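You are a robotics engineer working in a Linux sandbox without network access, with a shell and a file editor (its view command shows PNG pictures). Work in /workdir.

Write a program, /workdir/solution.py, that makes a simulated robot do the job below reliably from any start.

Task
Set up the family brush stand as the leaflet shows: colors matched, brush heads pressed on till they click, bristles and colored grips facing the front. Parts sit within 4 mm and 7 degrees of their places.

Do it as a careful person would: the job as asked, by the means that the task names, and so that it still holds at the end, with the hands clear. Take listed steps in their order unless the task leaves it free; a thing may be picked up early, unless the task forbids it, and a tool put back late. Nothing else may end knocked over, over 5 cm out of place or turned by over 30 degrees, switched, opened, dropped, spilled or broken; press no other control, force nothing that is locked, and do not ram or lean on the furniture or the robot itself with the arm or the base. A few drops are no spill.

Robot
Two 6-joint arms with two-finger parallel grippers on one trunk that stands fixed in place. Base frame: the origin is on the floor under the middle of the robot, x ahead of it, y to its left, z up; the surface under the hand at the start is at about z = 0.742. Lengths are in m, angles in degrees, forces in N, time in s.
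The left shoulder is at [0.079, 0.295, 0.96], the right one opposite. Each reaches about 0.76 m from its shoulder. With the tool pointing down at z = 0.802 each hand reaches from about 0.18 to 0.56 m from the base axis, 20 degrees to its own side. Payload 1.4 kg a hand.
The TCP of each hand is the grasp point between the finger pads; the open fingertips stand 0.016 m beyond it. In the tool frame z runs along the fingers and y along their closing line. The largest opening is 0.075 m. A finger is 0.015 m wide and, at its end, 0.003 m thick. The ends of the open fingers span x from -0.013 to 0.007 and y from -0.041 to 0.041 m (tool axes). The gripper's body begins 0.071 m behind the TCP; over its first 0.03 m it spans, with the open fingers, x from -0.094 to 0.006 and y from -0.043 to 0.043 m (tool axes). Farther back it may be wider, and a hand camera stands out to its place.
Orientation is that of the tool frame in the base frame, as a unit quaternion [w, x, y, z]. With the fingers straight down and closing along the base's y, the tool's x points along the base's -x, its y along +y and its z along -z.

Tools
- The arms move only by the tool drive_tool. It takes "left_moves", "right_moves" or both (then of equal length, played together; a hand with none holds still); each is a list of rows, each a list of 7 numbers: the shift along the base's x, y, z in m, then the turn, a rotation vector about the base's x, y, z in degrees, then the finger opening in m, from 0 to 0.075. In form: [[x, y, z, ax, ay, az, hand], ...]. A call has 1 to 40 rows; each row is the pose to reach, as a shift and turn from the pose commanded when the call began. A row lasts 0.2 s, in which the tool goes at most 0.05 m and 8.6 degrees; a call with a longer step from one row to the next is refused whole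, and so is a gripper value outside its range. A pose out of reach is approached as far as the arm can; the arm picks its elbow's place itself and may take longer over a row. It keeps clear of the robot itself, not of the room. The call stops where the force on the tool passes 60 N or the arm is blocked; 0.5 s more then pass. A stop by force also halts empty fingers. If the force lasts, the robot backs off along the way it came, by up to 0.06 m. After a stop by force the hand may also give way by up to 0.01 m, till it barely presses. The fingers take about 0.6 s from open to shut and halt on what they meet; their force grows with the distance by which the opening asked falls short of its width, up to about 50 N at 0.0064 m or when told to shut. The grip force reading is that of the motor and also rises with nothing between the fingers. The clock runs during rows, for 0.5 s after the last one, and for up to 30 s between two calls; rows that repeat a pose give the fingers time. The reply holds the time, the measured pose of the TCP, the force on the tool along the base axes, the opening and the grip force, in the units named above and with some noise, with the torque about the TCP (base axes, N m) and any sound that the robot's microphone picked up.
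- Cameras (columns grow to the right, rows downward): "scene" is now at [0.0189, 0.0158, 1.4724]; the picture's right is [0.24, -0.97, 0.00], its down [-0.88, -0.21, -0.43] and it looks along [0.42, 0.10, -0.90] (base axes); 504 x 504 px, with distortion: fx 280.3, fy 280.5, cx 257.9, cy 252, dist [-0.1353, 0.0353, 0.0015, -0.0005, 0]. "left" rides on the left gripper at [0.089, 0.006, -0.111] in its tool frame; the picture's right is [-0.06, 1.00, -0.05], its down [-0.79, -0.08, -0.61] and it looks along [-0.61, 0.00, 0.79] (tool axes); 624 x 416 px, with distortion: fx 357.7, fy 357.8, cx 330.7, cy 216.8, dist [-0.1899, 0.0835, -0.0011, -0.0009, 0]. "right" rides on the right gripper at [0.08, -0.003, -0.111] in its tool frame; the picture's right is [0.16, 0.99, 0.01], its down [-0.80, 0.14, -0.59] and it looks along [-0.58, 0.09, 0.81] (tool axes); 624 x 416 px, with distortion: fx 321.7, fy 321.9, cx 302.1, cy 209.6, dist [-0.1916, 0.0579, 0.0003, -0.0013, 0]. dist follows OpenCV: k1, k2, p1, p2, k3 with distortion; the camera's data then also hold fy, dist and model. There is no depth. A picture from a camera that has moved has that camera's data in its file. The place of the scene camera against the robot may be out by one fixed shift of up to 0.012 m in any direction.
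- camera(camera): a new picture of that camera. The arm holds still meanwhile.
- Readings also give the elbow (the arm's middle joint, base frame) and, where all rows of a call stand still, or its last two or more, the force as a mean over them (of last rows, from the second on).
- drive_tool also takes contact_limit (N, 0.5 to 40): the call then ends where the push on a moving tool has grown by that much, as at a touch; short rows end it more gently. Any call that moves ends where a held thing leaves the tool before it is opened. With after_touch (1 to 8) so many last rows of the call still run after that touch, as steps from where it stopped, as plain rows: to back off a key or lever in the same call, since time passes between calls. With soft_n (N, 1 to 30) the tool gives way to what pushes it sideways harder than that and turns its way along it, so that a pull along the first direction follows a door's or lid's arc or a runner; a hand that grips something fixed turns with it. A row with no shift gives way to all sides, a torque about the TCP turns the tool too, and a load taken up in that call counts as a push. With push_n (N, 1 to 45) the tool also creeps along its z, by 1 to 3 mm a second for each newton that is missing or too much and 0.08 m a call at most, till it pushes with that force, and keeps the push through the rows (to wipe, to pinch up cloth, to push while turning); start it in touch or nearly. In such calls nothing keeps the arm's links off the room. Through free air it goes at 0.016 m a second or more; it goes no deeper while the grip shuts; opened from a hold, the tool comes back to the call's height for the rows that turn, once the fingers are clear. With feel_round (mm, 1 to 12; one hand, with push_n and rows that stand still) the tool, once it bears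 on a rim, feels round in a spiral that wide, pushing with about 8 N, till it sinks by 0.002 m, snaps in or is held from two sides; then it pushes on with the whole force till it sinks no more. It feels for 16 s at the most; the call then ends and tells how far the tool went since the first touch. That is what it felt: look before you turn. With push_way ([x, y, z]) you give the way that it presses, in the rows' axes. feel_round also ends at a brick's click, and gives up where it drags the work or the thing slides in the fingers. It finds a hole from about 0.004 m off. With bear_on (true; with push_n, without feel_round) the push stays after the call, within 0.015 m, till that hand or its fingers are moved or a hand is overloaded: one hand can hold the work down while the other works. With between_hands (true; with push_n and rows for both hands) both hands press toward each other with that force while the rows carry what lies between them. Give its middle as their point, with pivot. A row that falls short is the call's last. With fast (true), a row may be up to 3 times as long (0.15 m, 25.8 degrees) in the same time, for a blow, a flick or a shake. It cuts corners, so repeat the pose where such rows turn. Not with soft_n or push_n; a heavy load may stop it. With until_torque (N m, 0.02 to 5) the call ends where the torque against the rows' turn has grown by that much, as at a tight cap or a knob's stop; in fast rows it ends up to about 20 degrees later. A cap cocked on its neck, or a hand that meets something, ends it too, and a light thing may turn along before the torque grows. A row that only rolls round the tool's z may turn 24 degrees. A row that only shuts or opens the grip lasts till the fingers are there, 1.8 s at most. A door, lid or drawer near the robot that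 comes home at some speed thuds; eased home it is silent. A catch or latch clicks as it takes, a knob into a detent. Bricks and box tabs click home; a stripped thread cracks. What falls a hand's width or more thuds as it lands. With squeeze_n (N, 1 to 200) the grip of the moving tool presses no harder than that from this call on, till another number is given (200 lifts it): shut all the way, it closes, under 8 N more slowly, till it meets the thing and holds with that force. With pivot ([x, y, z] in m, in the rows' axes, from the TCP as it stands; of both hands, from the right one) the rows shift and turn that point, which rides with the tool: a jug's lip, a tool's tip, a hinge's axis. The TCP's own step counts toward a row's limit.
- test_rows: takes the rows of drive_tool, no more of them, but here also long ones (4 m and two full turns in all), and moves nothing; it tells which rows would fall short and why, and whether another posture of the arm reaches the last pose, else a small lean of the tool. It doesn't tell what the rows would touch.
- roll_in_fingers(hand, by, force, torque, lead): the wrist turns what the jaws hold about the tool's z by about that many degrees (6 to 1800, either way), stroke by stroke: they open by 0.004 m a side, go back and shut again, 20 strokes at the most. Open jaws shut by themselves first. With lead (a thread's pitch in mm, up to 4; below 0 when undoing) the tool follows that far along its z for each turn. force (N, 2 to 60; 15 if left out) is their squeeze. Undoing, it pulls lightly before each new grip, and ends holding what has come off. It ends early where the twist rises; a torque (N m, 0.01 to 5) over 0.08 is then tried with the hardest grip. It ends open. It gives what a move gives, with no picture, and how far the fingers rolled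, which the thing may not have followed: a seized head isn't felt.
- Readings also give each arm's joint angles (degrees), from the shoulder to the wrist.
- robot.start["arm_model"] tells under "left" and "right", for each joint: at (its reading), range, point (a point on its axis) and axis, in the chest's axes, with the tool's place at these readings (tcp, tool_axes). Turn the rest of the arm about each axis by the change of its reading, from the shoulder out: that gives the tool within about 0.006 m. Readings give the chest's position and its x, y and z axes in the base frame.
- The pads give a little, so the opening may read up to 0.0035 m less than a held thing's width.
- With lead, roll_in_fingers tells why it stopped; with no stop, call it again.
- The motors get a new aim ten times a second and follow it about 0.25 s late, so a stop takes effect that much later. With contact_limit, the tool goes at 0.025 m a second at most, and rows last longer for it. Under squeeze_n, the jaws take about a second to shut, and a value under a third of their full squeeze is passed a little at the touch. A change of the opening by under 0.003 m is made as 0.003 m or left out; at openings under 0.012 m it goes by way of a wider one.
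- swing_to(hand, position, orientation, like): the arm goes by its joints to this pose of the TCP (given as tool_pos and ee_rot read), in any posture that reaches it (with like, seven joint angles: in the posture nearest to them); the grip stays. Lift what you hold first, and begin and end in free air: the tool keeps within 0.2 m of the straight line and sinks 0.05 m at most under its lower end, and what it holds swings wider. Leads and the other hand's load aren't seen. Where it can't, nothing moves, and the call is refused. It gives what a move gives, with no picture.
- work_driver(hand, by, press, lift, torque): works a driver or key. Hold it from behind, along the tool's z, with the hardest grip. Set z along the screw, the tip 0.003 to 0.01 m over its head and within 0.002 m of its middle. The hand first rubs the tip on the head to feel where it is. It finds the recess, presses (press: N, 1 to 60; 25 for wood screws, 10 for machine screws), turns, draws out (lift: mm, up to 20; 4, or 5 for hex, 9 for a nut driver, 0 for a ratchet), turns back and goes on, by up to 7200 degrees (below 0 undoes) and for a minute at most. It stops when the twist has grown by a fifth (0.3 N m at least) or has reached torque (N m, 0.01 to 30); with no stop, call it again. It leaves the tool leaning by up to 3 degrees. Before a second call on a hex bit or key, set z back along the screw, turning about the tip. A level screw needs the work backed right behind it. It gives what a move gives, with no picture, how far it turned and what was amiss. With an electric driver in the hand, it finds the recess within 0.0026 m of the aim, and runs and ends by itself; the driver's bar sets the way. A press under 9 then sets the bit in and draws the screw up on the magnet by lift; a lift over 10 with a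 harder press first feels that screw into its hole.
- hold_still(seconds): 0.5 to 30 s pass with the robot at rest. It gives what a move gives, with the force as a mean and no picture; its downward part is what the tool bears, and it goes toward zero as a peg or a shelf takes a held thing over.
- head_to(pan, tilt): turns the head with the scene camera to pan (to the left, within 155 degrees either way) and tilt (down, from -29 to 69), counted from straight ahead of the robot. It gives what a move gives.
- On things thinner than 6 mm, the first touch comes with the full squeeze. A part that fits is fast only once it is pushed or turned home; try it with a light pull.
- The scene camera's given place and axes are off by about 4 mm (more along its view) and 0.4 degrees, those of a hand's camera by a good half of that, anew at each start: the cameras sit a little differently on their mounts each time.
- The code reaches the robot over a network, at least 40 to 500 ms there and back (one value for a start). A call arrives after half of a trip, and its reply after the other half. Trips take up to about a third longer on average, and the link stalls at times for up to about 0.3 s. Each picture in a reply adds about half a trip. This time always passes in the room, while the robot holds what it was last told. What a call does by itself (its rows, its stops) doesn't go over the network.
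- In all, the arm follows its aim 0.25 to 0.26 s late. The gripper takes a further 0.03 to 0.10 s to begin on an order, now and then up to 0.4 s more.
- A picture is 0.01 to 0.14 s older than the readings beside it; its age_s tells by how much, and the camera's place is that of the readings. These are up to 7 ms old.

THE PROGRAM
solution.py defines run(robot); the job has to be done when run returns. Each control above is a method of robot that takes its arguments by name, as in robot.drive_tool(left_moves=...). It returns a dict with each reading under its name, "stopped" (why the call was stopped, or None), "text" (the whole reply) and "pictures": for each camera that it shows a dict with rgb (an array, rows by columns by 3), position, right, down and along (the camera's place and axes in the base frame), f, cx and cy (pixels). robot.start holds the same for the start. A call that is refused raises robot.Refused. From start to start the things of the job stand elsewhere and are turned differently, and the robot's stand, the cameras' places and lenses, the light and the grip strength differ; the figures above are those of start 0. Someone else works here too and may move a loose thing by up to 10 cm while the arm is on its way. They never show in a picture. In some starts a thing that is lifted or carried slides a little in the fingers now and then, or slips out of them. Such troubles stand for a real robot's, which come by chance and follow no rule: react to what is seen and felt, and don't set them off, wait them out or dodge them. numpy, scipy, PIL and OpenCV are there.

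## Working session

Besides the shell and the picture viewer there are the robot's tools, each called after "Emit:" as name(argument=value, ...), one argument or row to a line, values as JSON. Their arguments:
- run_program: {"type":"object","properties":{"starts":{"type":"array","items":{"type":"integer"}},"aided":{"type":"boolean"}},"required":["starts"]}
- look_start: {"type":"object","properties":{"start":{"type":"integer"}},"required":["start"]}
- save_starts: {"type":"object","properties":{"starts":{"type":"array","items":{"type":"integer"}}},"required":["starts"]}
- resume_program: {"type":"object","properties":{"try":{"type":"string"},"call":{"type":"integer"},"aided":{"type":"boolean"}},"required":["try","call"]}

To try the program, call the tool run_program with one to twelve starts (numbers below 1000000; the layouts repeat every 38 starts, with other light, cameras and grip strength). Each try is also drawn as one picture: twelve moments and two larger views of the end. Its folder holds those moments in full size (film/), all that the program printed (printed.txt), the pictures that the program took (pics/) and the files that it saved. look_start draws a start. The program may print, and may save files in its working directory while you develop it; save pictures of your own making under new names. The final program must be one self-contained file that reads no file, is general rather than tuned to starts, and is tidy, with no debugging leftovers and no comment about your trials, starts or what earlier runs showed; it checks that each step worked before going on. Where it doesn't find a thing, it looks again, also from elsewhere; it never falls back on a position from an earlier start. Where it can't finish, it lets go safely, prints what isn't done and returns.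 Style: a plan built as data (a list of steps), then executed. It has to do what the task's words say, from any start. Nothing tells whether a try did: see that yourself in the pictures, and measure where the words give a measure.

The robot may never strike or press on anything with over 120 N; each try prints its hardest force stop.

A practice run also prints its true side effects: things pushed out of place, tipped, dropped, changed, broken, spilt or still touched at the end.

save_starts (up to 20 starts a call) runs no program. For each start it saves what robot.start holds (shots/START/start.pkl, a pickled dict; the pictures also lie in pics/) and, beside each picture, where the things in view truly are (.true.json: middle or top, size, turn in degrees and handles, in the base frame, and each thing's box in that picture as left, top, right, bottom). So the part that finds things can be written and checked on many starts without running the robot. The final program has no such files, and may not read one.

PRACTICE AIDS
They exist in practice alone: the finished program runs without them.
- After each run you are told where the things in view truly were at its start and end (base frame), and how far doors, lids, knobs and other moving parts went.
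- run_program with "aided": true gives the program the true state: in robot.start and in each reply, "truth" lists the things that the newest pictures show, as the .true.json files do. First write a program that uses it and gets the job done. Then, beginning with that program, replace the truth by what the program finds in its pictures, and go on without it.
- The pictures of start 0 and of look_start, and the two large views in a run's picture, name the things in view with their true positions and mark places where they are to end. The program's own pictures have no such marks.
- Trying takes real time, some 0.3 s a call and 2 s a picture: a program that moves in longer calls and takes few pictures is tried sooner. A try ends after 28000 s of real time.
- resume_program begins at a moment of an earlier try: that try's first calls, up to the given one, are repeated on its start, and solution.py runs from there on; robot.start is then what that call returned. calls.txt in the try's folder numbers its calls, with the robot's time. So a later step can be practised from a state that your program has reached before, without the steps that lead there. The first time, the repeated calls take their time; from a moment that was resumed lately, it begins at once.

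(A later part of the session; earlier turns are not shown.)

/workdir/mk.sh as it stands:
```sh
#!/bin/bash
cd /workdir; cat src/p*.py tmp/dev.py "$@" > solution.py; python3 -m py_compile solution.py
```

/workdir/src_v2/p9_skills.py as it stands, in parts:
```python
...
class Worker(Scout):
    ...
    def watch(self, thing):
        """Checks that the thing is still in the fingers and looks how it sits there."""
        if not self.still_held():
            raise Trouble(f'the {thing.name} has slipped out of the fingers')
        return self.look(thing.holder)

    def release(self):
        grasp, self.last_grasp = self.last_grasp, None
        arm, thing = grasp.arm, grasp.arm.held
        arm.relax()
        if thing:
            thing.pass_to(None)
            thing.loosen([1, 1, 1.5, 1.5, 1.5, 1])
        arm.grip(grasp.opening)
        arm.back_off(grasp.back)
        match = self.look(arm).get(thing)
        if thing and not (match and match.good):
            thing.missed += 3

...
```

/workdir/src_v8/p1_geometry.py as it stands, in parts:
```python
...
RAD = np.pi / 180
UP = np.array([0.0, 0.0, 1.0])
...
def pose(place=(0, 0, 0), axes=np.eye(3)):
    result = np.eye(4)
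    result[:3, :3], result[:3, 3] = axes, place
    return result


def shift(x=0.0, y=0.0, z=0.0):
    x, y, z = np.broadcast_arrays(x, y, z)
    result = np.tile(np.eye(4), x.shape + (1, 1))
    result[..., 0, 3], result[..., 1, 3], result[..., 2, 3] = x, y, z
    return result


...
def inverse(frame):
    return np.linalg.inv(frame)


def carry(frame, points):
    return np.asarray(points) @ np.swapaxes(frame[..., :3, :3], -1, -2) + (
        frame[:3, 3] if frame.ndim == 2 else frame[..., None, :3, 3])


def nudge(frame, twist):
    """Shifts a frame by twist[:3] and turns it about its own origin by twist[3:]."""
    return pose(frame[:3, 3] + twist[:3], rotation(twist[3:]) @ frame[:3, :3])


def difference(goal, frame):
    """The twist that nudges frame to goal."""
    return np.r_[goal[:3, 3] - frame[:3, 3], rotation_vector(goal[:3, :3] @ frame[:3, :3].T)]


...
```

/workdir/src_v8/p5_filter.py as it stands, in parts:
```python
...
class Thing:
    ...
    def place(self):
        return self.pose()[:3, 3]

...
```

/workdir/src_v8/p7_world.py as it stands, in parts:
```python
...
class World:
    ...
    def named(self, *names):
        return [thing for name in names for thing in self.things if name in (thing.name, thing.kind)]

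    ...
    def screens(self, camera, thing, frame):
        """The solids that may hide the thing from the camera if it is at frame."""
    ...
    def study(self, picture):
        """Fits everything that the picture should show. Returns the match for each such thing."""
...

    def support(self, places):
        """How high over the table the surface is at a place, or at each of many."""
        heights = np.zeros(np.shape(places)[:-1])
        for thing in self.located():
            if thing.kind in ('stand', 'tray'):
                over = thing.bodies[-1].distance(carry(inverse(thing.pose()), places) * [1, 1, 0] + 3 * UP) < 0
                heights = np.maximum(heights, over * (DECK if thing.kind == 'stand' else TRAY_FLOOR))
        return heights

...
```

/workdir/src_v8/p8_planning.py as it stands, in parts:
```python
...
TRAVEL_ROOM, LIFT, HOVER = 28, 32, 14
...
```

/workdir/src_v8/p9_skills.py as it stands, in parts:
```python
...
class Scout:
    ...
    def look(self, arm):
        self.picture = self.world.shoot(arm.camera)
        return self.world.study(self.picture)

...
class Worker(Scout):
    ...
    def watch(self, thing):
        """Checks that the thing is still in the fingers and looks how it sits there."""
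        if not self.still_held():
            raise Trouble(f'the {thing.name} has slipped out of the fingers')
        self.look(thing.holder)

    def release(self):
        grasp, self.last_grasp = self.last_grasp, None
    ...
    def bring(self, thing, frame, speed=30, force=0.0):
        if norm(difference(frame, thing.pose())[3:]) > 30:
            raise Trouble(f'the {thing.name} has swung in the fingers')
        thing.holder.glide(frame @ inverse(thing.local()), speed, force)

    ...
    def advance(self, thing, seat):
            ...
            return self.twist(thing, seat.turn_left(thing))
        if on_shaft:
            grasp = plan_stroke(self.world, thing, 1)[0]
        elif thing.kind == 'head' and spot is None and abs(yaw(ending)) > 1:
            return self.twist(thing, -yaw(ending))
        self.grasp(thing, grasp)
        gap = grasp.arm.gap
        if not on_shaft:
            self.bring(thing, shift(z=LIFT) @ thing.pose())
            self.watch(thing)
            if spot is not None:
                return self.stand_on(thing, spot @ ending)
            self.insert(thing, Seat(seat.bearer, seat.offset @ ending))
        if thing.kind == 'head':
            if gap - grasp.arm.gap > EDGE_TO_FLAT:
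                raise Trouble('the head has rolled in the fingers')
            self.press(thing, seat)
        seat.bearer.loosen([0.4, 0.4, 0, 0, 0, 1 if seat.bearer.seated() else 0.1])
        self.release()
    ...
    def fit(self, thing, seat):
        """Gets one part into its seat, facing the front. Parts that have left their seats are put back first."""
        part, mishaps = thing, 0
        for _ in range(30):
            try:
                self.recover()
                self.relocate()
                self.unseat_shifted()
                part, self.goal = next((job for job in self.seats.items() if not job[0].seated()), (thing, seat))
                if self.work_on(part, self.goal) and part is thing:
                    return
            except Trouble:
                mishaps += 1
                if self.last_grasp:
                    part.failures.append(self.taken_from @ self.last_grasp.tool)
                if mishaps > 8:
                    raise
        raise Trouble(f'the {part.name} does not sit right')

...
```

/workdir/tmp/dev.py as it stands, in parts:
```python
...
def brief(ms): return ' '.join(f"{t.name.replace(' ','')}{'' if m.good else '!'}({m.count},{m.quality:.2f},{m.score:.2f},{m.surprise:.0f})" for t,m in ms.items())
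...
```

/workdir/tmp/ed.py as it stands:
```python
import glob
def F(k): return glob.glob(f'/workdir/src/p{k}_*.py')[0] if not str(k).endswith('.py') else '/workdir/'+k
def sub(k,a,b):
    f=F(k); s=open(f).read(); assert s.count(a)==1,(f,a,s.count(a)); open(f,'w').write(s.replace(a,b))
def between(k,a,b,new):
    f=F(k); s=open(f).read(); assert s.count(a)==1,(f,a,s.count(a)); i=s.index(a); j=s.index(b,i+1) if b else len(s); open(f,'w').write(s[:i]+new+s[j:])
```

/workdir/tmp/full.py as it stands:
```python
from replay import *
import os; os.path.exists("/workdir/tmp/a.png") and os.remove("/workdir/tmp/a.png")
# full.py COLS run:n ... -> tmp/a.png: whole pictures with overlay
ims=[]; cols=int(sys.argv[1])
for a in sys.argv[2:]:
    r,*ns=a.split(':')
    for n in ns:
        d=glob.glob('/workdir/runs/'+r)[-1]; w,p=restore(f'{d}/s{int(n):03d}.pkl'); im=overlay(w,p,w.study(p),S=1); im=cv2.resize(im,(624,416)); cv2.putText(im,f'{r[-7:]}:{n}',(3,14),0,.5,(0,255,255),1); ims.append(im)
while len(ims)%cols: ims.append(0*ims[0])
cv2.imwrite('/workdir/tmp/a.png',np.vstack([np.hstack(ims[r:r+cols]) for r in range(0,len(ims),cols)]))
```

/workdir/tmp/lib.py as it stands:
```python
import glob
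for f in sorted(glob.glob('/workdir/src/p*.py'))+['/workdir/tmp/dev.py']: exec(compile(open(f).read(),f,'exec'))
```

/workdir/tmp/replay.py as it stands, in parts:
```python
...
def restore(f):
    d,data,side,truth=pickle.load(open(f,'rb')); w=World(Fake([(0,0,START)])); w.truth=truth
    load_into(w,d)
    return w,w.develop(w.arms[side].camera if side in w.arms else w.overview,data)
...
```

```bash
cd /workdir; grep -v '^    [0-9]' $(ls -d runs/*_start31 | tail -1)/out.txt | cut -c1-240
```

```text
local [98.94 54.24  4.21]
 grasp 0 pink ring right pitch 0 z 16 q [4.1 48.3 85.8 47.7 92.5 8.8] doubt 9.7
   gap 17.5 in hand [0.2 0.8 0.4 -0.5 0.1 -0.2]
[ 0.14  0.99 -0.  ] [ 0.2  -0.98  0.  ]
pry 0 [0.2, -1.3, 8.0] [0.02, 0.03, 0.04] 16.7 tool 0.1 [('ring', [0.442, -0.272, 0.758], 0, 41.0), ('tray', [0.371, -0.186, 0.761], 0, -79.0)]
pry 5 [-2.7, -2.2, 10.2] [0.55, 0.0, -0.01] 16.7 tool 3.1 [('ring', [0.442, -0.272, 0.758], 2, 41.0), ('tray', [0.371, -0.186, 0.761], 0, -79.0)]
pry 10 [-3.0, -3.7, 9.9] [1.06, -0.1, 0.11] 17.1 tool 6.8 [('ring', [0.442, -0.272, 0.758], 3, 41.0), ('tray', [0.371, -0.186, 0.761], 0, -79.0)]
pry 14 [-2.9, -4.0, 9.5] [1.06, -0.11, 0.14] 17.5 tool 11.1 [('ring', [0.443, -0.272, 0.758], 4, 41.0), ('tray', [0.371, -0.186, 0.761], 0, -79.0)]
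pry 18 [-2.5, -3.7, 10.7] [1.0, -0.17, 0.22] 17.9 tool 15.0 [('ring', [0.443, -0.271, 0.759], 4, 41.0), ('tray', [0.371, -0.185, 0.761], 0, -79.0)]
pry 22 [-3.6, -3.5, 11.0] [0.92, -0.24, 0.3] 18.2 tool 19.4 [('ring', [0.443, -0.271, 0.759], 5, 41.0), ('tray', [0.371, -0.185, 0.761], 0, -79.0)]
    wide pink ring 0.63,7->1.23 [0.2 -0.9 1.3 0.8 0.5 -0.3]
pry 26 [-3.0, -2.7, 10.3] [0.82, -0.18, 0.24] 18.2 tool 23.2 [('ring', [0.443, -0.271, 0.759], 5, 41.0), ('tray', [0.371, -0.185, 0.761], 0, -79.0)]
   ## stopped 24 stopped in row 2 (right hand): the held thing left the tool; the commanded pose is now the measured one
Traceback (most recent call last):
  File "solution.py", line 2497, in run
    globals().get('experiment',plain_run)(robot)
    ~~~~~~~~~~~~~~~~~~~~~~~~~~~~~~~~~~~~~^^^^^^^
  File "solution.py", line 2531, in experiment
    arm.bear([nudge(pivot,np.r_[0,0,0,axis*a])@inverse(pivot)@start]*2,[12]*2); tell(f'pry {a}')
    ~~~~~~~~^^^^^^^^^^^^^^^^^^^^^^^^^^^^^^^^^^^^^^^^^^^^^^^^^^^^^^^^^^^^^^^^^^
  File "solution.py", line 1019, in bear
    self.send([self.solve(tool) + self.bias + self.pressing(force) for tool, force in zip(tools, forces)])
    ~~~~~~~~~^^^^^^^^^^^^^^^^^^^^^^^^^^^^^^^^^^^^^^^^^^^^^^^^^^^^^^^^^^^^^^^^^^^^^^^^^^^^^^^^^^^^^^^^^^^^^
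  File "solution.py", line 970, in send
    raise Trouble(f'the {self.side} arm ' + (f'was {stop}' if stop else 'fell short'))
<run_path>.Trouble: the right arm was stopped in row 2 (right hand): the held thing left the tool; the commanded pose is now the measured one
```

```bash
cd /workdir/tmp; sed -n 1,40p ../src/p1_geometry.py; cat > e.py <<'E'
from ed import *
sub('7',"""    def support(self""","""    def lifts_tray(self, picture, thing, origin):
        \"\"\"Whether the thing was taken from a tray's rim at origin, and that side of the tray has come up with it.\"\"\"
        for tray in self.named('tray'):
            beyond = np.abs(carry(inverse(tray.pose()), origin))[:2] - tray.bodies[-1].high[:2] if tray.known else UP
            if tray.known and abs(beyond.max()) < 6:
                outward = tray.pose()[:3, beyond.argmax()]
                span = 2 * outward * (outward @ (origin - tray.place()))
                twist = np.r_[0, 0, 0, np.cross(span, thing.place() - origin) / (span @ span) / RAD]
                tipped = nudge(pose(origin - span), twist) @ pose(span - origin) @ tray.pose()
                lifted, level = (Match(picture, tray.solids, inverse(picture.camera.pose()) @ frame, 9 * np.eye(6),
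                                       self.screens(picture.camera, tray, frame), 0) for frame in (tipped, tray.pose()))
                return lifted.merit > level.merit
        return False

    def support(self""")
E
python3 e.py; cd ..; ./mk.sh; cd tmp; cat > h1.py <<'E'
from replay import *
w0,p0=restore('/workdir/runs/043_start31/s343.pkl'); o=w0.named('pink ring')[0].place()
M0=Match
def Match(*a,**k):
    m=M0(*a,**k)
    if a[5]==0: print(round(m.merit,2),round(m.quality,2),m.count,difference(m.view,m.start))
    return m
for _ in range(3):
    w,p=restore('/workdir/runs/043_start31/s345.pkl'); w.study(p); r=w.named('pink ring')[0]
    print(w.lifts_tray(p,r,o))
r=w0.named('pink ring')[0]; r.place=lambda:o+[0,0,28]; print(w0.lifts_tray(p0,r,o))
E
python3 h1.py
```

```text
"""Sets up the family brush stand as the leaflet shows.

Lengths are in mm and angles in degrees; poses are 4 x 4 matrices in the robot's base frame.
A Kalman filter fits the outlines of the parts to the pictures. It keeps track of the parts
and calibrates the arms and cameras on the way. The job itself is the list PLAN at the end.
"""
from contextlib import suppress

import cv2
import numpy as np

RAD = np.pi / 180
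UP = np.array([0.0, 0.0, 1.0])
RANDOM = np.random.default_rng(0)


class Trouble(Exception):
    """A step did not go as intended."""


# ---------------------------------------------------------------- poses

def norm(v):
    return np.linalg.norm(v, axis=-1)


def unit(v):
    return v / np.maximum(norm(v), 1e-12)[..., None]


def wrap(angle, period=360):
    return (angle + period / 2) % period - period / 2


def heading(v):
    return np.arctan2(v[..., 1], v[..., 0]) / RAD


def skew(v):
    return np.array([[0, -v[2], v[1]], [v[2], 0, -v[0]], [-v[1], v[0], 0]])
False
True
True
False
```

```bash
cd /workdir/tmp; sed -i 's/^for _ in range(3):/import sys; sys.modules["replay"].Match=Match\nfor _ in range(3):/' h1.py; python3 h1.py; cd ..; python3 tmp/full.py 2 043_start31:343 043_start31:345
```

```text
1.93 0.73 187 [ 0.56  4.84  0.53 -3.93  3.14  4.75]
2.02 0.77 185 [ 1.23 14.3  -9.35 -5.59 -2.8  -0.56]
False
1.95 0.72 189 [ 0.56  4.83  0.5  -3.93  3.13  4.73]
1.55 0.53 177 [ -0.53   7.03   0.93 -13.13  -0.54   0.09]
True
1.94 0.71 187 [ 0.57  4.85  0.47 -3.9   3.15  4.76]
0.79 0.26 227 [-1.93  0.81  1.04  1.55 -3.48  0.03]
True
1.61 0.46 212 [ 0.45 -3.51  5.59  5.35  3.75  5.06]
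2.14 0.68 193 [-0.38 -0.2   1.97 -0.91 -0.01  0.06]
False
```

```bash
cd /workdir/tmp; cat > h1.py <<'E'
from replay import *
for n in (343,345,345,345,345,345):
    w,p=restore(f'/workdir/runs/043_start31/s{n}.pkl'); print(n,brief(w.study(p)))
E
python3 h1.py; ls ../runs/0{33,37}_start31/*.pkl | head
```

```text
343 tray(191,0.77,1.31,4) head(153,0.86,1.30,2) head(65,0.89,0.83,1) pinkring(64,0.89,1.13,1)
345 tray!(242,0.13,0.37,3) head!(141,0.13,0.17,5) head!(104,0.19,0.28,3) pinkring(67,0.90,1.03,4)
345 tray!(239,0.14,0.37,5) head!(143,0.22,0.27,23) head!(104,0.17,0.28,3) pinkring(68,0.90,1.04,4)
345 tray!(260,0.13,0.35,5) head!(143,0.22,0.27,22) head!(103,0.18,0.28,3) pinkring(67,0.90,1.03,4)
345 tray!(241,0.13,0.28,4) head!(143,0.20,0.27,23) head!(104,0.18,0.26,2) pinkring(68,0.88,1.02,4)
345 tray!(262,0.11,0.36,6) head!(139,0.14,0.18,6) head!(102,0.18,0.29,3) pinkring(68,0.90,1.03,4)ls: cannot access '../runs/033_start31/*.pkl': No such file or directory
ls: cannot access '../runs/037_start31/*.pkl': No such file or directory
```

```bash
cd /workdir/tmp; cat > e.py <<'E'
from ed import *
between('7',"    def lifts_tray(","    def support(self","")
sub('1','''    """A step did not go as intended."""
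''','''    """A step did not go as intended."""


class Stuck(Trouble):
    """A part could only be moved by force, so that it is no use to try again."""
''')
sub('9',"""        self.look(thing.holder)

    def release""","""        return self.look(thing.holder)

    def lift(self, thing):
        \"\"\"Lifts the held thing. If it sat on a tray's rim and the tray comes up with it, it is put back.\"\"\"
        self.bring(thing, shift(z=LIFT) @ thing.pose())
        for tray, match in self.watch(thing).items():
            if tray.kind == 'tray' and match.quality < 0.3:
                beyond = np.abs(carry(inverse(tray.pose()), self.taken_from[:3, 3])) - tray.bodies[-1].high
                if abs(beyond[:2].max()) < 5:
                    self.bring(thing, self.taken_from)
                    self.release()
                    raise Stuck(f'the {thing.name} is stuck on the rim of the tray')

    def release""")
sub('9',"""            self.bring(thing, shift(z=LIFT) @ thing.pose())
            self.watch(thing)
            if spot""","""            self.lift(thing)
            if spot""")
sub('9',"""            except Trouble:
                mishaps += 1""","""            except Trouble as trouble:
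                mishaps += 1""")
sub('9',"if mishaps > 8:","if mishaps > 8 or isinstance(trouble, Stuck):")
E
python3 e.py; cd ..; ./mk.sh; rm -f runs/03*/s*.pkl runs/040*/s*.pkl; du -sh runs; cat tmp/judge.py
```

```text
4.8G	runs
import sys,glob,pickle,numpy as np
def wrap(a,p=360): return (a+p/2)%p-p/2
X={'pink':-112,'blue':-60,'green':-8,'floss':40,'gray':104,'yellow':104}
Z={'handle':87,'ring':145,'head':186,'box':26,'saucer':10.5,'cup':47}
for d in sorted(glob.glob('/workdir/runs/'+sys.argv[1])):
    L=pickle.load(open(d+'/calls.pkl','rb')); last={}; heads=[]
    for _,_,o in L:
        for t in o.get('truth',[]):
            if 'size' not in t: continue
            if t['name']=='brush head': heads=[h for h in heads if np.hypot(*np.subtract(h['centre'],t['centre'])[:2])>.02]+[t]
            else: last[t['name']]=t
    s=last['family brush stand']; a=np.radians(s['yaw']); R=np.array([[np.cos(a),np.sin(a),0],[-np.sin(a),np.cos(a),0],[0,0,1]])
    heads=[h for h in heads if h['centre'][2]>s['centre'][2]+.15]; bad=[]; worst=[0,0]
    for t in list(last.values())+heads:
        w=t['name'].split(); k=w[-1]
        if k not in Z: continue
        p=R@np.subtract(t['centre'],s['centre'])*1000
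        x=min((-112,-60,-8),key=lambda x:abs(x-p[0])) if k=='head' else X[w[0]]
        e=np.linalg.norm(p-[x,-1.5*(k=='head'),Z[k]]); y=abs(wrap(t['yaw']-s['yaw'],180 if k=='box' else 360)) if k in('handle','head','box') else 0
        worst=np.maximum(worst,[e,y])
        if e>4 or y>6 or t['tilt']>5: bad.append(f"{t['name']} {e:.1f}mm {y:.0f}deg t{t['tilt']}")
    snaps=sum(l.startswith('heard') and 'snap' in l for _,_,o in L for l in o['text'].splitlines())
    msg=[l.strip() for l in open(d+'/out.txt') if l.startswith(('Stopped','The hands','Traceback'))]
    print(d[14:],'OK' if not bad and snaps>=3 and len(heads)==3 else 'FAIL',np.round(worst,1),'snaps',snaps,*bad,*msg)
```

Emit:
run_program(
  starts=[70,69,38,40,41,43,45,46,47,48],
  aided=true,
)

```text
start 70: the program ran to its end; ended at 1471 s after 713 calls; force stops 0; side effects: none; picture: runs/050_start70/film.png
truly, at the start (base frame, m): family brush stand middle [0.523, 0.107, 0.753], turned -108.0 degrees; pink toothbrush handle middle [0.478, 0.34, 0.82], turned -125.0 degrees; pink ring middle [0.424, -0.25, 0.74], turned 137.0 degrees; blue toothbrush handle middle [0.495, 0.397, 0.82], turned -56.0 degrees; blue ring middle [0.371, -0.242, 0.74], turned -73.0 degrees; green toothbrush handle middle [0.512, 0.455, 0.82], turned -144.0 degrees; green ring middle [0.487, -0.121, 0.74], turned -27.0 degrees; floss box middle [0.546, 0.543, 0.755], turned -3.0 degrees; gray drip saucer middle [0.456, -0.174, 0.744], turned 73.0 degrees; yellow rinsing cup middle [0.366, 0.404, 0.776], turned 137.0 degrees; brush head middle [0.538, -0.12, 0.777], turned -97.0 degrees; brush head middle [0.531, -0.18, 0.777], turned -97.0 degrees; brush head middle [0.513, -0.25, 0.773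], turned -69.0 degrees; brush head tray middle [0.468, -0.172, 0.744], turned -97.0 degrees; handle tray middle [0.433, 0.416, 0.74], turned -106.0 degrees
truly, at the end (base frame, m): family brush stand middle [0.523, 0.107, 0.753], turned -108.0 degrees; pink toothbrush handle middle [0.557, 0.214, 0.84], turned -110.0 degrees; blue toothbrush handle middle [0.54, 0.164, 0.84], turned -108.0 degrees; green toothbrush handle middle [0.525, 0.114, 0.84], turned -108.0 degrees; green ring middle [0.525, 0.114, 0.898], turned -2.0 degrees; floss box middle [0.51, 0.069, 0.779], turned -108.0 degrees; gray drip saucer middle [0.49, 0.007, 0.764], turned 100.0 degrees; yellow rinsing cup middle [0.49, 0.007, 0.8], turned 81.0 degrees; brush head middle [0.556, 0.214, 0.939], turned -110.0 degrees; brush head middle [0.539, 0.165, 0.939], turned -109.0 degrees; brush head middle [0.524, 0.115, 0.939], turned -106.0 degrees; handle tray middle [0.432, 0.415, 0.74], turned -106.0 degrees; brush head tray middle [0.469, -0.173, 0.744], turned -97.0 degrees

start 69: the program ran to its end; ended at 648 s after 355 calls; force stops 0; side effects: none; picture: runs/050_start69/film.png
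truly, at the start (base frame, m): family brush stand middle [0.41, 0.058, 0.77], turned 19.0 degrees; pink toothbrush handle middle [0.371, 0.412, 0.837], turned 166.0 degrees; pink ring middle [0.442, -0.272, 0.758], turned 41.0 degrees; blue toothbrush handle middle [0.359, 0.471, 0.837], turned 7.0 degrees; blue ring middle [0.344, -0.232, 0.757], turned -35.0 degrees; green toothbrush handle middle [0.383, 0.354, 0.837], turned -140.0 degrees; green ring middle [0.339, -0.132, 0.757], turned 81.0 degrees; floss box middle [0.229, 0.46, 0.776], turned -95.0 degrees; gray drip saucer middle [0.318, -0.185, 0.761], turned -118.0 degrees; yellow rinsing cup middle [0.275, 0.369, 0.793], turned 4.0 degrees; brush head middle [0.434, -0.098, 0.79], turned -81.0 degrees; brush head middle [0.41, -0.159, 0.79], turned -78.0 degrees; brush head middle [0.424, -0.247, 0.79], turned -96.0 degrees; handle tray middle [0.307, 0.4, 0.757], turned -79.0 degrees; brush head tray middle [0.371, -0.186, 0.761], turned -79.0 degrees
truly, at the end (base frame, m): family brush stand middle [0.41, 0.058, 0.77], turned 19.0 degrees; pink toothbrush handle middle [0.304, 0.021, 0.857], turned 21.0 degrees; pink ring middle [0.448, -0.274, 0.758], turned 44.0 degrees; blue toothbrush handle middle [0.352, 0.038, 0.857], turned 18.0 degrees; blue ring middle [0.352, 0.038, 0.915], turned 0.0 degrees; green toothbrush handle middle [0.402, 0.056, 0.857], turned 19.0 degrees; green ring middle [0.402, 0.056, 0.915], turned 100.0 degrees; floss box middle [0.447, 0.071, 0.796], turned -161.0 degrees; gray drip saucer middle [0.507, 0.092, 0.781], turned -68.0 degrees; yellow rinsing cup middle [0.507, 0.092, 0.817], turned -54.0 degrees; brush head middle [0.428, -0.1, 0.79], turned -79.0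 degrees; brush head middle [0.409, -0.163, 0.79], turned -75.0 degrees; brush head middle [0.427, -0.251, 0.79], turned -93.0 degrees; handle tray middle [0.306, 0.399, 0.757], turned -79.0 degrees; brush head tray middle [0.372, -0.192, 0.761], turned -75.0 degrees; blue pajama top middle [0.488, 0.668, 0.779], its own corners (two of the hem, then the upper outer ends) [[0.511, 0.68, 0.761], [0.488, 0.686, 0.751], [0.416, 0.746, 0.75], [0.529, 0.573, 0.765]], the middle of its top edge [0.44, 0.642, 0.751], 22% lying open

start 38: the program ran to its end; ended at 1530 s after 640 calls; force stops 0; side effects: none; picture: runs/050_start38/film.png
truly, at the start (base frame, m): family brush stand middle [0.48, 0.104, 0.763], turned -88.0 degrees; pink toothbrush handle middle [0.41, 0.433, 0.83], turned 68.0 degrees; pink ring middle [0.416, -0.157, 0.75], turned 30.0 degrees; blue toothbrush handle middle [0.417, 0.373, 0.83], turned 4.0 degrees; blue ring middle [0.455, -0.221, 0.75], turned 125.0 degrees; green toothbrush handle middle [0.423, 0.314, 0.83], turned 24.0 degrees; green ring middle [0.41, -0.222, 0.75], turned -144.0 degrees; floss box middle [0.35, 0.494, 0.765], turned -61.0 degrees; gray drip saucer middle [0.332, -0.185, 0.753], turned -151.0 degrees; yellow rinsing cup middle [0.312, 0.346, 0.786], turned 98.0 degrees; brush head middle [0.478, -0.116, 0.783], turned -92.0 degrees; brush head middle [0.476, -0.174, 0.783], turned -89.0 degrees; brush head middle [0.469, -0.257, 0.783], turned -103.0 degrees; handle tray middle [0.352, 0.366, 0.75], turned -84.0 degrees; brush head tray middle [0.399, -0.187, 0.754], turned -98.0 degrees; toothbrush leaflet middle [0.739, 0.13, 0.874], turned -80.0 degrees
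truly, at the end (base frame, m): family brush stand middle [0.48, 0.104, 0.763], turned -88.0 degrees; pink toothbrush handle middle [0.476, 0.216, 0.85], turned -91.0 degrees; blue toothbrush handle middle [0.477, 0.164, 0.85], turned -89.0 degrees; green toothbrush handle middle [0.48, 0.111, 0.85], turned -92.0 degrees; green ring middle [0.481, 0.112, 0.908], turned -112.0 degrees; floss box middle [0.482, 0.064, 0.789], turned -88.0 degrees; gray drip saucer middle [0.484, 0.0, 0.773], turned -99.0 degrees; yellow rinsing cup middle [0.486, 0.002, 0.81], turned 11.0 degrees; brush head middle [0.479, 0.111, 0.949], turned -86.0 degrees; brush head middle [0.476, 0.164, 0.949], turned -87.0 degrees; brush head middle [0.475, 0.216, 0.949], turned -90.0 degrees; handle tray middle [0.352, 0.366, 0.75], turned -84.0 degrees; brush head tray middle [0.399, -0.187, 0.754], turned -98.0 degrees; blue pajama top middle [0.516, 0.641, 0.771], its own corners (two of the hem, then the upper outer ends) [[0.54, 0.653, 0.754], [0.516, 0.659, 0.743], [0.445, 0.72, 0.743], [0.556, 0.545, 0.757]], the middle of its top edge [0.468, 0.616, 0.743], 22% lying open

start 40: the program ran to its end; ended at 1299 s after 655 calls; force stops 0; side effects: none; picture: runs/050_start40/film.png
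truly, at the start (base frame, m): family brush stand middle [0.498, 0.17, 0.761], turned -8.0 degrees; pink toothbrush handle middle [0.497, 0.281, 0.828], turned 111.0 degrees; pink ring middle [0.346, -0.332, 0.744], turned 26.0 degrees; blue toothbrush handle middle [0.518, 0.399, 0.828], turned -121.0 degrees; blue ring middle [0.375, -0.129, 0.748], turned -12.0 degrees; green toothbrush handle middle [0.507, 0.34, 0.828], turned 75.0 degrees; green ring middle [0.402, -0.343, 0.744], turned 107.0 degrees; floss box middle [0.431, 0.407, 0.767], turned -98.0 degrees; gray drip saucer middle [0.296, -0.227, 0.751], turned 167.0 degrees; yellow rinsing cup middle [0.386, 0.322, 0.784], turned 47.0 degrees; brush head middle [0.433, -0.158, 0.784], turned -154.0 degrees; brush head middle [0.423, -0.217, 0.784], turned -153.0 degrees; brush head middle [0.384, -0.275, 0.78], turned -117.0 degrees; brush head tray middle [0.36, -0.208, 0.752], turned -99.0 degrees; handle tray middle [0.443, 0.352, 0.748], turned -100.0 degrees
truly, at the end (base frame, m): family brush stand middle [0.498, 0.17, 0.761], turned -8.0 degrees; pink toothbrush handle middle [0.388, 0.186, 0.848], turned -8.0 degrees; blue toothbrush handle middle [0.438, 0.179, 0.848], turned -9.0 degrees; green toothbrush handle middle [0.49, 0.172, 0.848], turned -9.0 degrees; green ring middle [0.49, 0.172, 0.906], turned 175.0 degrees; floss box middle [0.538, 0.165, 0.787], turned 172.0 degrees; gray drip saucer middle [0.601, 0.156, 0.771], turned -166.0 degrees; yellow rinsing cup middle [0.6, 0.159, 0.808], turned 26.0 degrees; brush head middle [0.49, 0.17, 0.946], turned -8.0 degrees; brush head middle [0.438, 0.177, 0.946], turned -7.0 degrees; brush head middle [0.388, 0.185, 0.947], turned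 -9.0 degrees; handle tray middle [0.443, 0.352, 0.748], turned -100.0 degrees; brush head tray middle [0.362, -0.209, 0.752], turned -100.0 degrees

start 41: the program ran to its end; ended at 1395 s after 694 calls; force stops 0; side effects: none; picture: runs/050_start41/film.png
truly, at the start (base frame, m): family brush stand middle [0.538, -0.041, 0.752], turned 13.0 degrees; pink toothbrush handle middle [0.552, 0.27, 0.819], turned 0.0 degrees; pink ring middle [0.463, -0.34, 0.739], turned 26.0 degrees; blue toothbrush handle middle [0.544, 0.21, 0.819], turned -4.0 degrees; blue ring middle [0.454, -0.282, 0.739], turned -74.0 degrees; green toothbrush handle middle [0.536, 0.151, 0.819], turned -12.0 degrees; green ring middle [0.363, -0.445, 0.735], turned 25.0 degrees; floss box middle [0.427, 0.259, 0.758], turned 87.0 degrees; gray drip saucer middle [0.363, -0.366, 0.742], turned -54.0 degrees; yellow rinsing cup middle [0.452, 0.162, 0.775], turned -145.0 degrees; brush head middle [0.533, -0.264, 0.772], turned -96.0 degrees; brush head middle [0.496, -0.325, 0.772], turned -80.0 degrees; brush head middle [0.517, -0.392, 0.772], turned -93.0 degrees; brush head tray middle [0.447, -0.334, 0.743], turned -98.0 degrees; handle tray middle [0.48, 0.219, 0.739], turned -98.0 degrees
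truly, at the end (base frame, m): family brush stand middle [0.538, -0.041, 0.752], turned 13.0 degrees; pink toothbrush handle middle [0.429, -0.066, 0.839], turned 11.0 degrees; blue toothbrush handle middle [0.48, -0.055, 0.839], turned 12.0 degrees; blue ring middle [0.48, -0.055, 0.897], turned -20.0 degrees; green toothbrush handle middle [0.53, -0.043, 0.839], turned 12.0 degrees; green ring middle [0.53, -0.042, 0.897], turned 151.0 degrees; floss box middle [0.577, -0.031, 0.778], turned -166.0 degrees; gray drip saucer middle [0.639, -0.017, 0.762], turned -1.0 degrees; yellow rinsing cup middle [0.637, -0.017, 0.799], turned -157.0 degrees; brush head middle [0.53, -0.044, 0.938], turned 15.0 degrees; brush head middle [0.48, -0.056, 0.938], turned 14.0 degrees; brush head middle [0.429, -0.067, 0.938], turned 14.0 degrees; brush head tray middle [0.448, -0.337, 0.743], turned -98.0 degrees; handle tray middle [0.478, 0.22, 0.739], turned -98.0 degrees

start 43: the program ran to its end; ended at 2121 s after 1080 calls; force stops 0; side effects: none; picture: runs/050_start43/film.png
truly, at the start (base frame, m): family brush stand middle [0.409, 0.081, 0.763], turned 128.0 degrees; pink toothbrush handle middle [0.328, 0.445, 0.83], turned -156.0 degrees; pink ring middle [0.47, -0.307, 0.746], turned -94.0 degrees; blue toothbrush handle middle [0.36, 0.329, 0.83], turned -179.0 degrees; blue ring middle [0.383, -0.133, 0.75], turned 139.0 degrees; green toothbrush handle middle [0.344, 0.387, 0.83], turned 79.0 degrees; green ring middle [0.362, -0.202, 0.75], turned -52.0 degrees; floss box middle [0.223, 0.492, 0.765], turned 17.0 degrees; gray drip saucer middle [0.321, -0.172, 0.754], turned -99.0 degrees; yellow rinsing cup middle [0.236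, 0.34, 0.787], turned 173.0 degrees; brush head middle [0.432, -0.124, 0.787], turned -87.0 degrees; brush head middle [0.425, -0.211, 0.783], turned -68.0 degrees; brush head middle [0.44, -0.257, 0.783], turned -89.0 degrees; brush head tray middle [0.372, -0.186, 0.754], turned -87.0 degrees; handle tray middle [0.281, 0.37, 0.75], turned -75.0 degrees; toothbrush leaflet middle [0.696, 0.148, 0.875], turned -67.0 degrees
truly, at the end (base frame, m): family brush stand middle [0.409, 0.082, 0.763], turned 128.0 degrees; pink toothbrush handle middle [0.477, -0.007, 0.85], turned 128.0 degrees; blue toothbrush handle middle [0.445, 0.035, 0.85], turned 124.0 degrees; green toothbrush handle middle [0.414, 0.075, 0.85], turned 127.0 degrees; floss box middle [0.384, 0.113, 0.789], turned -52.0 degrees; gray drip saucer middle [0.345, 0.164, 0.774], turned -68.0 degrees; yellow rinsing cup middle [0.344, 0.165, 0.811], turned 91.0 degrees; brush head middle [0.478, -0.006, 0.949], turned 127.0 degrees; brush head middle [0.446, 0.036, 0.949], turned 131.0 degrees; brush head middle [0.415, 0.076, 0.949], turned 125.0 degrees; handle tray middle [0.281, 0.37, 0.75], turned -75.0 degrees; blue pajama top middle [0.479, 0.648, 0.772], its own corners (two of the hem, then the upper outer ends) [[0.503, 0.66, 0.754], [0.479, 0.666, 0.744], [0.409, 0.728, 0.744], [0.518, 0.552, 0.758]], the middle of its top edge [0.431, 0.623, 0.744], 22% lying open; brush head tray middle [0.372, -0.188, 0.754], turned -88.0 degrees

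start 45: the program ran to its end; ended at 2434 s after 997 calls; force stops 0; side effects: none; picture: runs/050_start45/film.png
truly, at the start (base frame, m): family brush stand middle [0.451, 0.06, 0.751], turned 174.0 degrees; pink toothbrush handle middle [0.432, 0.393, 0.818], turned -47.0 degrees; pink ring middle [0.249, -0.324, 0.734], turned -98.0 degrees; blue toothbrush handle middle [0.42, 0.334, 0.818], turned 86.0 degrees; blue ring middle [0.36, -0.157, 0.738], turned -4.0 degrees; green toothbrush handle middle [0.409, 0.275, 0.818], turned 165.0 degrees; green ring middle [0.353, -0.337, 0.734], turned -16.0 degrees; floss box middle [0.475, 0.475, 0.753], turned -174.0 degrees; gray drip saucer middle [0.312, -0.212, 0.742], turned 96.0 degrees; yellow rinsing cup middle [0.288, 0.317, 0.775], turned -37.0 degrees; brush head middle [0.409, -0.153, 0.775], turned -96.0 degrees; brush head middle [0.402, -0.213, 0.775], turned -96.0 degrees; brush head middle [0.396, -0.272, 0.775], turned -96.0 degrees; handle tray middle [0.357, 0.346, 0.738], turned -101.0 degrees; brush head tray middle [0.339, -0.206, 0.742], turned -96.0 degrees; toothbrush leaflet middle [0.732, 0.014, 0.863], turned -96.0 degrees
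truly, at the end (base frame, m): family brush stand middle [0.45, 0.059, 0.751], turned 174.0 degrees; pink toothbrush handle middle [0.561, 0.046, 0.838], turned 173.0 degrees; pink ring middle [0.561, 0.047, 0.896], turned -46.0 degrees; blue toothbrush handle middle [0.509, 0.052, 0.838], turned 176.0 degrees; blue ring middle [0.509, 0.052, 0.896], turned -77.0 degrees; green toothbrush handle middle [0.457, 0.058, 0.838], turned 173.0 degrees; green ring middle [0.353, -0.337, 0.734], turned -16.0 degrees; floss box middle [0.411, 0.063, 0.777], turned 174.0 degrees; gray drip saucer middle [0.347, 0.071, 0.762], turned 124.0 degrees; yellow rinsing cup middle [0.348, 0.07, 0.799], turned -70.0 degrees; brush head middle [0.409, -0.154, 0.775], turned -96.0 degrees; brush head middle [0.402, -0.214, 0.775], turned -96.0 degrees; brush head middle [0.396, -0.273, 0.775], turned -96.0 degrees; handle tray middle [0.356, 0.346, 0.738], turned -101.0 degrees; brush head tray middle [0.339, -0.207, 0.742], turned -96.0 degrees

start 46: the program ran to its end; ended at 1187 s after 654 calls; force stops 0; side effects: none; picture: runs/050_start46/film.png
truly, at the start (base frame, m): family brush stand middle [0.526, 0.127, 0.766], turned -23.0 degrees; pink ring middle [0.439, -0.304, 0.749], turned 3.0 degrees; blue toothbrush handle middle [0.526, 0.308, 0.833], turned -37.0 degrees; blue ring middle [0.446, -0.218, 0.753], turned 14.0 degrees; green toothbrush handle middle [0.527, 0.428, 0.833], turned 163.0 degrees; green ring middle [0.476, -0.092, 0.753], turned -37.0 degrees; floss box middle [0.382, 0.384, 0.772], turned 12.0 degrees; gray drip saucer middle [0.391, -0.18, 0.757], turned -103.0 degrees; yellow rinsing cup middle [0.409, 0.311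, 0.789], turned 84.0 degrees; brush head middle [0.52, -0.101, 0.79], turned -86.0 degrees; brush head middle [0.525, -0.16, 0.79], turned -134.0 degrees; brush head middle [0.528, -0.221, 0.79], turned -86.0 degrees; handle tray middle [0.462, 0.369, 0.753], turned -91.0 degrees; brush head tray middle [0.461, -0.165, 0.757], turned -86.0 degrees
truly, at the end (base frame, m): family brush stand middle [0.526, 0.127, 0.766], turned -23.0 degrees; pink toothbrush handle middle [0.422, 0.171, 0.853], turned -26.0 degrees; pink ring middle [0.422, 0.171, 0.911], turned 32.0 degrees; blue toothbrush handle middle [0.47, 0.151, 0.853], turned -24.0 degrees; blue ring middle [0.471, 0.151, 0.911], turned 66.0 degrees; green toothbrush handle middle [0.518, 0.13, 0.853], turned -26.0 degrees; green ring middle [0.519, 0.131, 0.911], turned -26.0 degrees; floss box middle [0.563, 0.112, 0.792], turned -23.0 degrees; gray drip saucer middle [0.623, 0.086, 0.777], turned -110.0 degrees; yellow rinsing cup middle [0.622, 0.086, 0.813], turned 63.0 degrees; brush head middle [0.518, 0.129, 0.952], turned -23.0 degrees; brush head middle [0.47, 0.149, 0.952], turned -22.0 degrees; brush head middle [0.422, 0.17, 0.952], turned -20.0 degrees; handle tray middle [0.462, 0.369, 0.753], turned -91.0 degrees; brush head tray middle [0.46, -0.165, 0.757], turned -86.0 degrees

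start 47: the program ran to its end; ended at 1258 s after 633 calls; force stops 0; side effects: none; picture: runs/050_start47/film.png
truly, at the start (base frame, m): family brush stand middle [0.478, 0.051, 0.77], turned -9.0 degrees; pink toothbrush handle middle [0.505, 0.259, 0.837], turned 162.0 degrees; pink ring middle [0.457, -0.344, 0.753], turned 143.0 degrees; blue toothbrush handle middle [0.505, 0.319, 0.837], turned 41.0 degrees; blue ring middle [0.431, -0.169, 0.757], turned 94.0 degrees; green toothbrush handle middle [0.505, 0.379, 0.837], turned -46.0 degrees; green ring middle [0.364, -0.26, 0.757], turned -159.0 degrees; floss box middle [0.418, 0.39, 0.776], turned -110.0 degrees; gray drip saucer middle [0.339, -0.213, 0.761], turned -173.0 degrees; yellow rinsing cup middle [0.415, 0.27, 0.793], turned 70.0 degrees; brush head middle [0.483, -0.155, 0.794], turned -96.0 degrees; brush head middle [0.477, -0.215, 0.794], turned -96.0 degrees; brush head middle [0.471, -0.275, 0.794], turned -46.0 degrees; handle tray middle [0.44, 0.319, 0.757], turned -90.0 degrees; brush head tray middle [0.413, -0.208, 0.761], turned -96.0 degrees
truly, at the end (base frame, m): family brush stand middle [0.478, 0.051, 0.77], turned -9.0 degrees; pink toothbrush handle middle [0.367, 0.068, 0.857], turned -9.0 degrees; blue toothbrush handle middle [0.418, 0.06, 0.857], turned -8.0 degrees; green toothbrush handle middle [0.47, 0.051, 0.857], turned -11.0 degrees; green ring middle [0.47, 0.052, 0.915], turned -141.0 degrees; floss box middle [0.517, 0.045, 0.796], turned 171.0 degrees; gray drip saucer middle [0.58, 0.036, 0.781], turned 171.0 degrees; yellow rinsing cup middle [0.578, 0.037, 0.817], turned 47.0 degrees; brush head middle [0.469,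 0.05, 0.956], turned -12.0 degrees; brush head middle [0.418, 0.059, 0.957], turned -11.0 degrees; brush head middle [0.367, 0.066, 0.956], turned -8.0 degrees; handle tray middle [0.44, 0.319, 0.757], turned -90.0 degrees; brush head tray middle [0.418, -0.209, 0.761], turned -95.0 degrees

start 48: the program ran to its end; ended at 1359 s after 648 calls; force stops 0; side effects: none; picture: runs/050_start48/film.png
truly, at the start (base frame, m): family brush stand middle [0.495, 0.03, 0.768], turned 167.0 degrees; pink toothbrush handle middle [0.475, 0.293, 0.835], turned 153.0 degrees; pink ring middle [0.433, -0.42, 0.751], turned -101.0 degrees; blue toothbrush handle middle [0.464, 0.234, 0.835], turned -65.0 degrees; blue ring middle [0.517, -0.228, 0.755], turned 28.0 degrees; green toothbrush handle middle [0.486, 0.352, 0.835], turned 77.0 degrees; green ring middle [0.482, -0.409, 0.751], turned 174.0 degrees; floss box middle [0.432, 0.345, 0.774], turned -154.0 degrees; gray drip saucer middle [0.412, -0.276, 0.758], turned 143.0 degrees; yellow rinsing cup middle [0.35, 0.279, 0.791], turned -149.0 degrees; brush head middle [0.574, -0.234, 0.788], turned -93.0 degrees; brush head middle [0.547, -0.296, 0.792], turned -142.0 degrees; brush head middle [0.562, -0.35, 0.788], turned -91.0 degrees; handle tray middle [0.411, 0.304, 0.755], turned -100.0 degrees; brush head tray middle [0.484, -0.288, 0.759], turned -99.0 degrees
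truly, at the end (base frame, m): family brush stand middle [0.495, 0.03, 0.768], turned 167.0 degrees; pink toothbrush handle middle [0.603, 0.005, 0.855], turned 168.0 degrees; blue toothbrush handle middle [0.553, 0.017, 0.855], turned 166.0 degrees; blue ring middle [0.554, 0.017, 0.913], turned 51.0 degrees; green toothbrush handle middle [0.502, 0.028, 0.855], turned 168.0 degrees; green ring middle [0.502, 0.029, 0.913], turned 139.0 degrees; floss box middle [0.456, 0.04, 0.794], turned 166.0 degrees; gray drip saucer middle [0.393, 0.055, 0.778], turned 165.0 degrees; yellow rinsing cup middle [0.393, 0.056, 0.815], turned 174.0 degrees; brush head middle [0.604, 0.007, 0.954], turned 167.0 degrees; brush head middle [0.554, 0.018, 0.954], turned 163.0 degrees; brush head middle [0.502, 0.03, 0.953], turned 167.0 degrees; handle tray middle [0.41, 0.305, 0.755], turned -100.0 degrees; brush head tray middle [0.484, -0.287, 0.759], turned -99.0 degrees; blue pajama top middle [0.647, 0.54, 0.776], its own corners (two of the hem, then the upper outer ends) [[0.671, 0.551, 0.759], [0.648, 0.559, 0.748], [0.582, 0.625, 0.748], [0.678, 0.442, 0.762]], the middle of its top edge [0.596, 0.52, 0.748], 22% lying open
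```

```bash
cd /workdir; python3 tmp/judge.py '050*' | cut -c1-250; N=40 python3 tmp/ev.py '050_*' | sed 's/D:[a-z]*[0-9]* | //g; s/## [0-9]* heard: snap | //g' | cut -c1-1500
```

```text
050_start38 OK [3.1 4. ] snaps 3
050_start40 OK [3.6 1. ] snaps 3
050_start41 OK [2.4 2. ] snaps 3
050_start43 FAIL [40.6  4. ] snaps 3 brush head 40.6mm 1deg t12
050_start45 FAIL [439.8   2. ] snaps 0 green ring 439.8mm 0deg t0 Stopped because the blue ring is nowhere to be seen. Not done: rings onto their handles; grips still to the front; heads pressed on, bristles to the front; everything still in place; e
050_start46 OK [1.4 3. ] snaps 3
050_start47 OK [3.5 3. ] snaps 3
050_start48 OK [2.7 4. ] snaps 3
050_start69 FAIL [364.3   2. ] snaps 0 pink ring 364.3mm 0deg t0 Stopped because the pink ring is stuck on the rim of the tray. Not done: rings onto their handles; grips still to the front; heads pressed on, bristles to the front; everything still in
050_start70 OK [1.5 2. ] snaps 3
== 050_start38
D:c639
== 050_start40
TROUBLE 331 the place is out of reach insert, insert, hover, travel, go, trace | BLOCKED 376 green ring 6.5 for 0 | D:c654
== 050_start41
MOVED head 371-379 [ 1. -3.  0.] | D:c693
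== 050_start43
TROUBLE 579 the fingers do not get to the head grasp, grasp, reach, reach | TROUBLE 599 the fingers do not get to the head grasp, grasp, reach, reach | BLOCKED 827 head 2.0 for -0.5 | TROUBLE 986 the blue handle is not where it was turn_to_front, twist, twist, grasp, grasp, reach, reach, confi | D:c1079
== 050_start45
TROUBLE 183 the blue handle may have turned grasp, grasp, reach, reach, confirm | BLOCKED 296 pink ring 6.6 for 0 | TROUBLE 370 the blue handle is not where it was insert, insert | ## 372 heard: thud | ## stopped 372 stopped in row 17 (left hand): the held thing left the tool; the commanded pose is now the meas | TROUBLE 498 the blue ring is not where it was grasp, grasp, reach, reach, confirm | Stopped because the blue ring is nowhere to be seen. Not done: rings onto their handles; grips still to the fr
== 050_start46
## stopped 82 stopped in row 7 (left hand): the held thing left the tool; the commanded pose is now the measur | TROUBLE 83 the left arm was stopped in row 7 (left hand): the held thing left the tool; the commanded pose is  | D:c653
== 050_start47
MOVED head 252-260 [ 4. -1.  1.] | BLOCKED 284 green ring 8.1 for 0 | BLOCKED 338 blue ring 7.9 for 0 | D:c632
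== 050_start48
D:c647
== 050_start69
MOVED head 272-280 [3. 2. 0.] | MOVED head 349-354 [-2. -8.  4.] | TROUBLE 354 the pink ring is stuck on the rim of the tray lift | Stopped because the pink ring is stuck on the rim of the tray. Not done: rings onto their handles; grips still
== 050_start70
BLOCKED 410 blue ring 6.9 for 0 | TROUBLE 425 the green ring is not where it was grasp, grasp, reach, reach, confirm | D:c712
```

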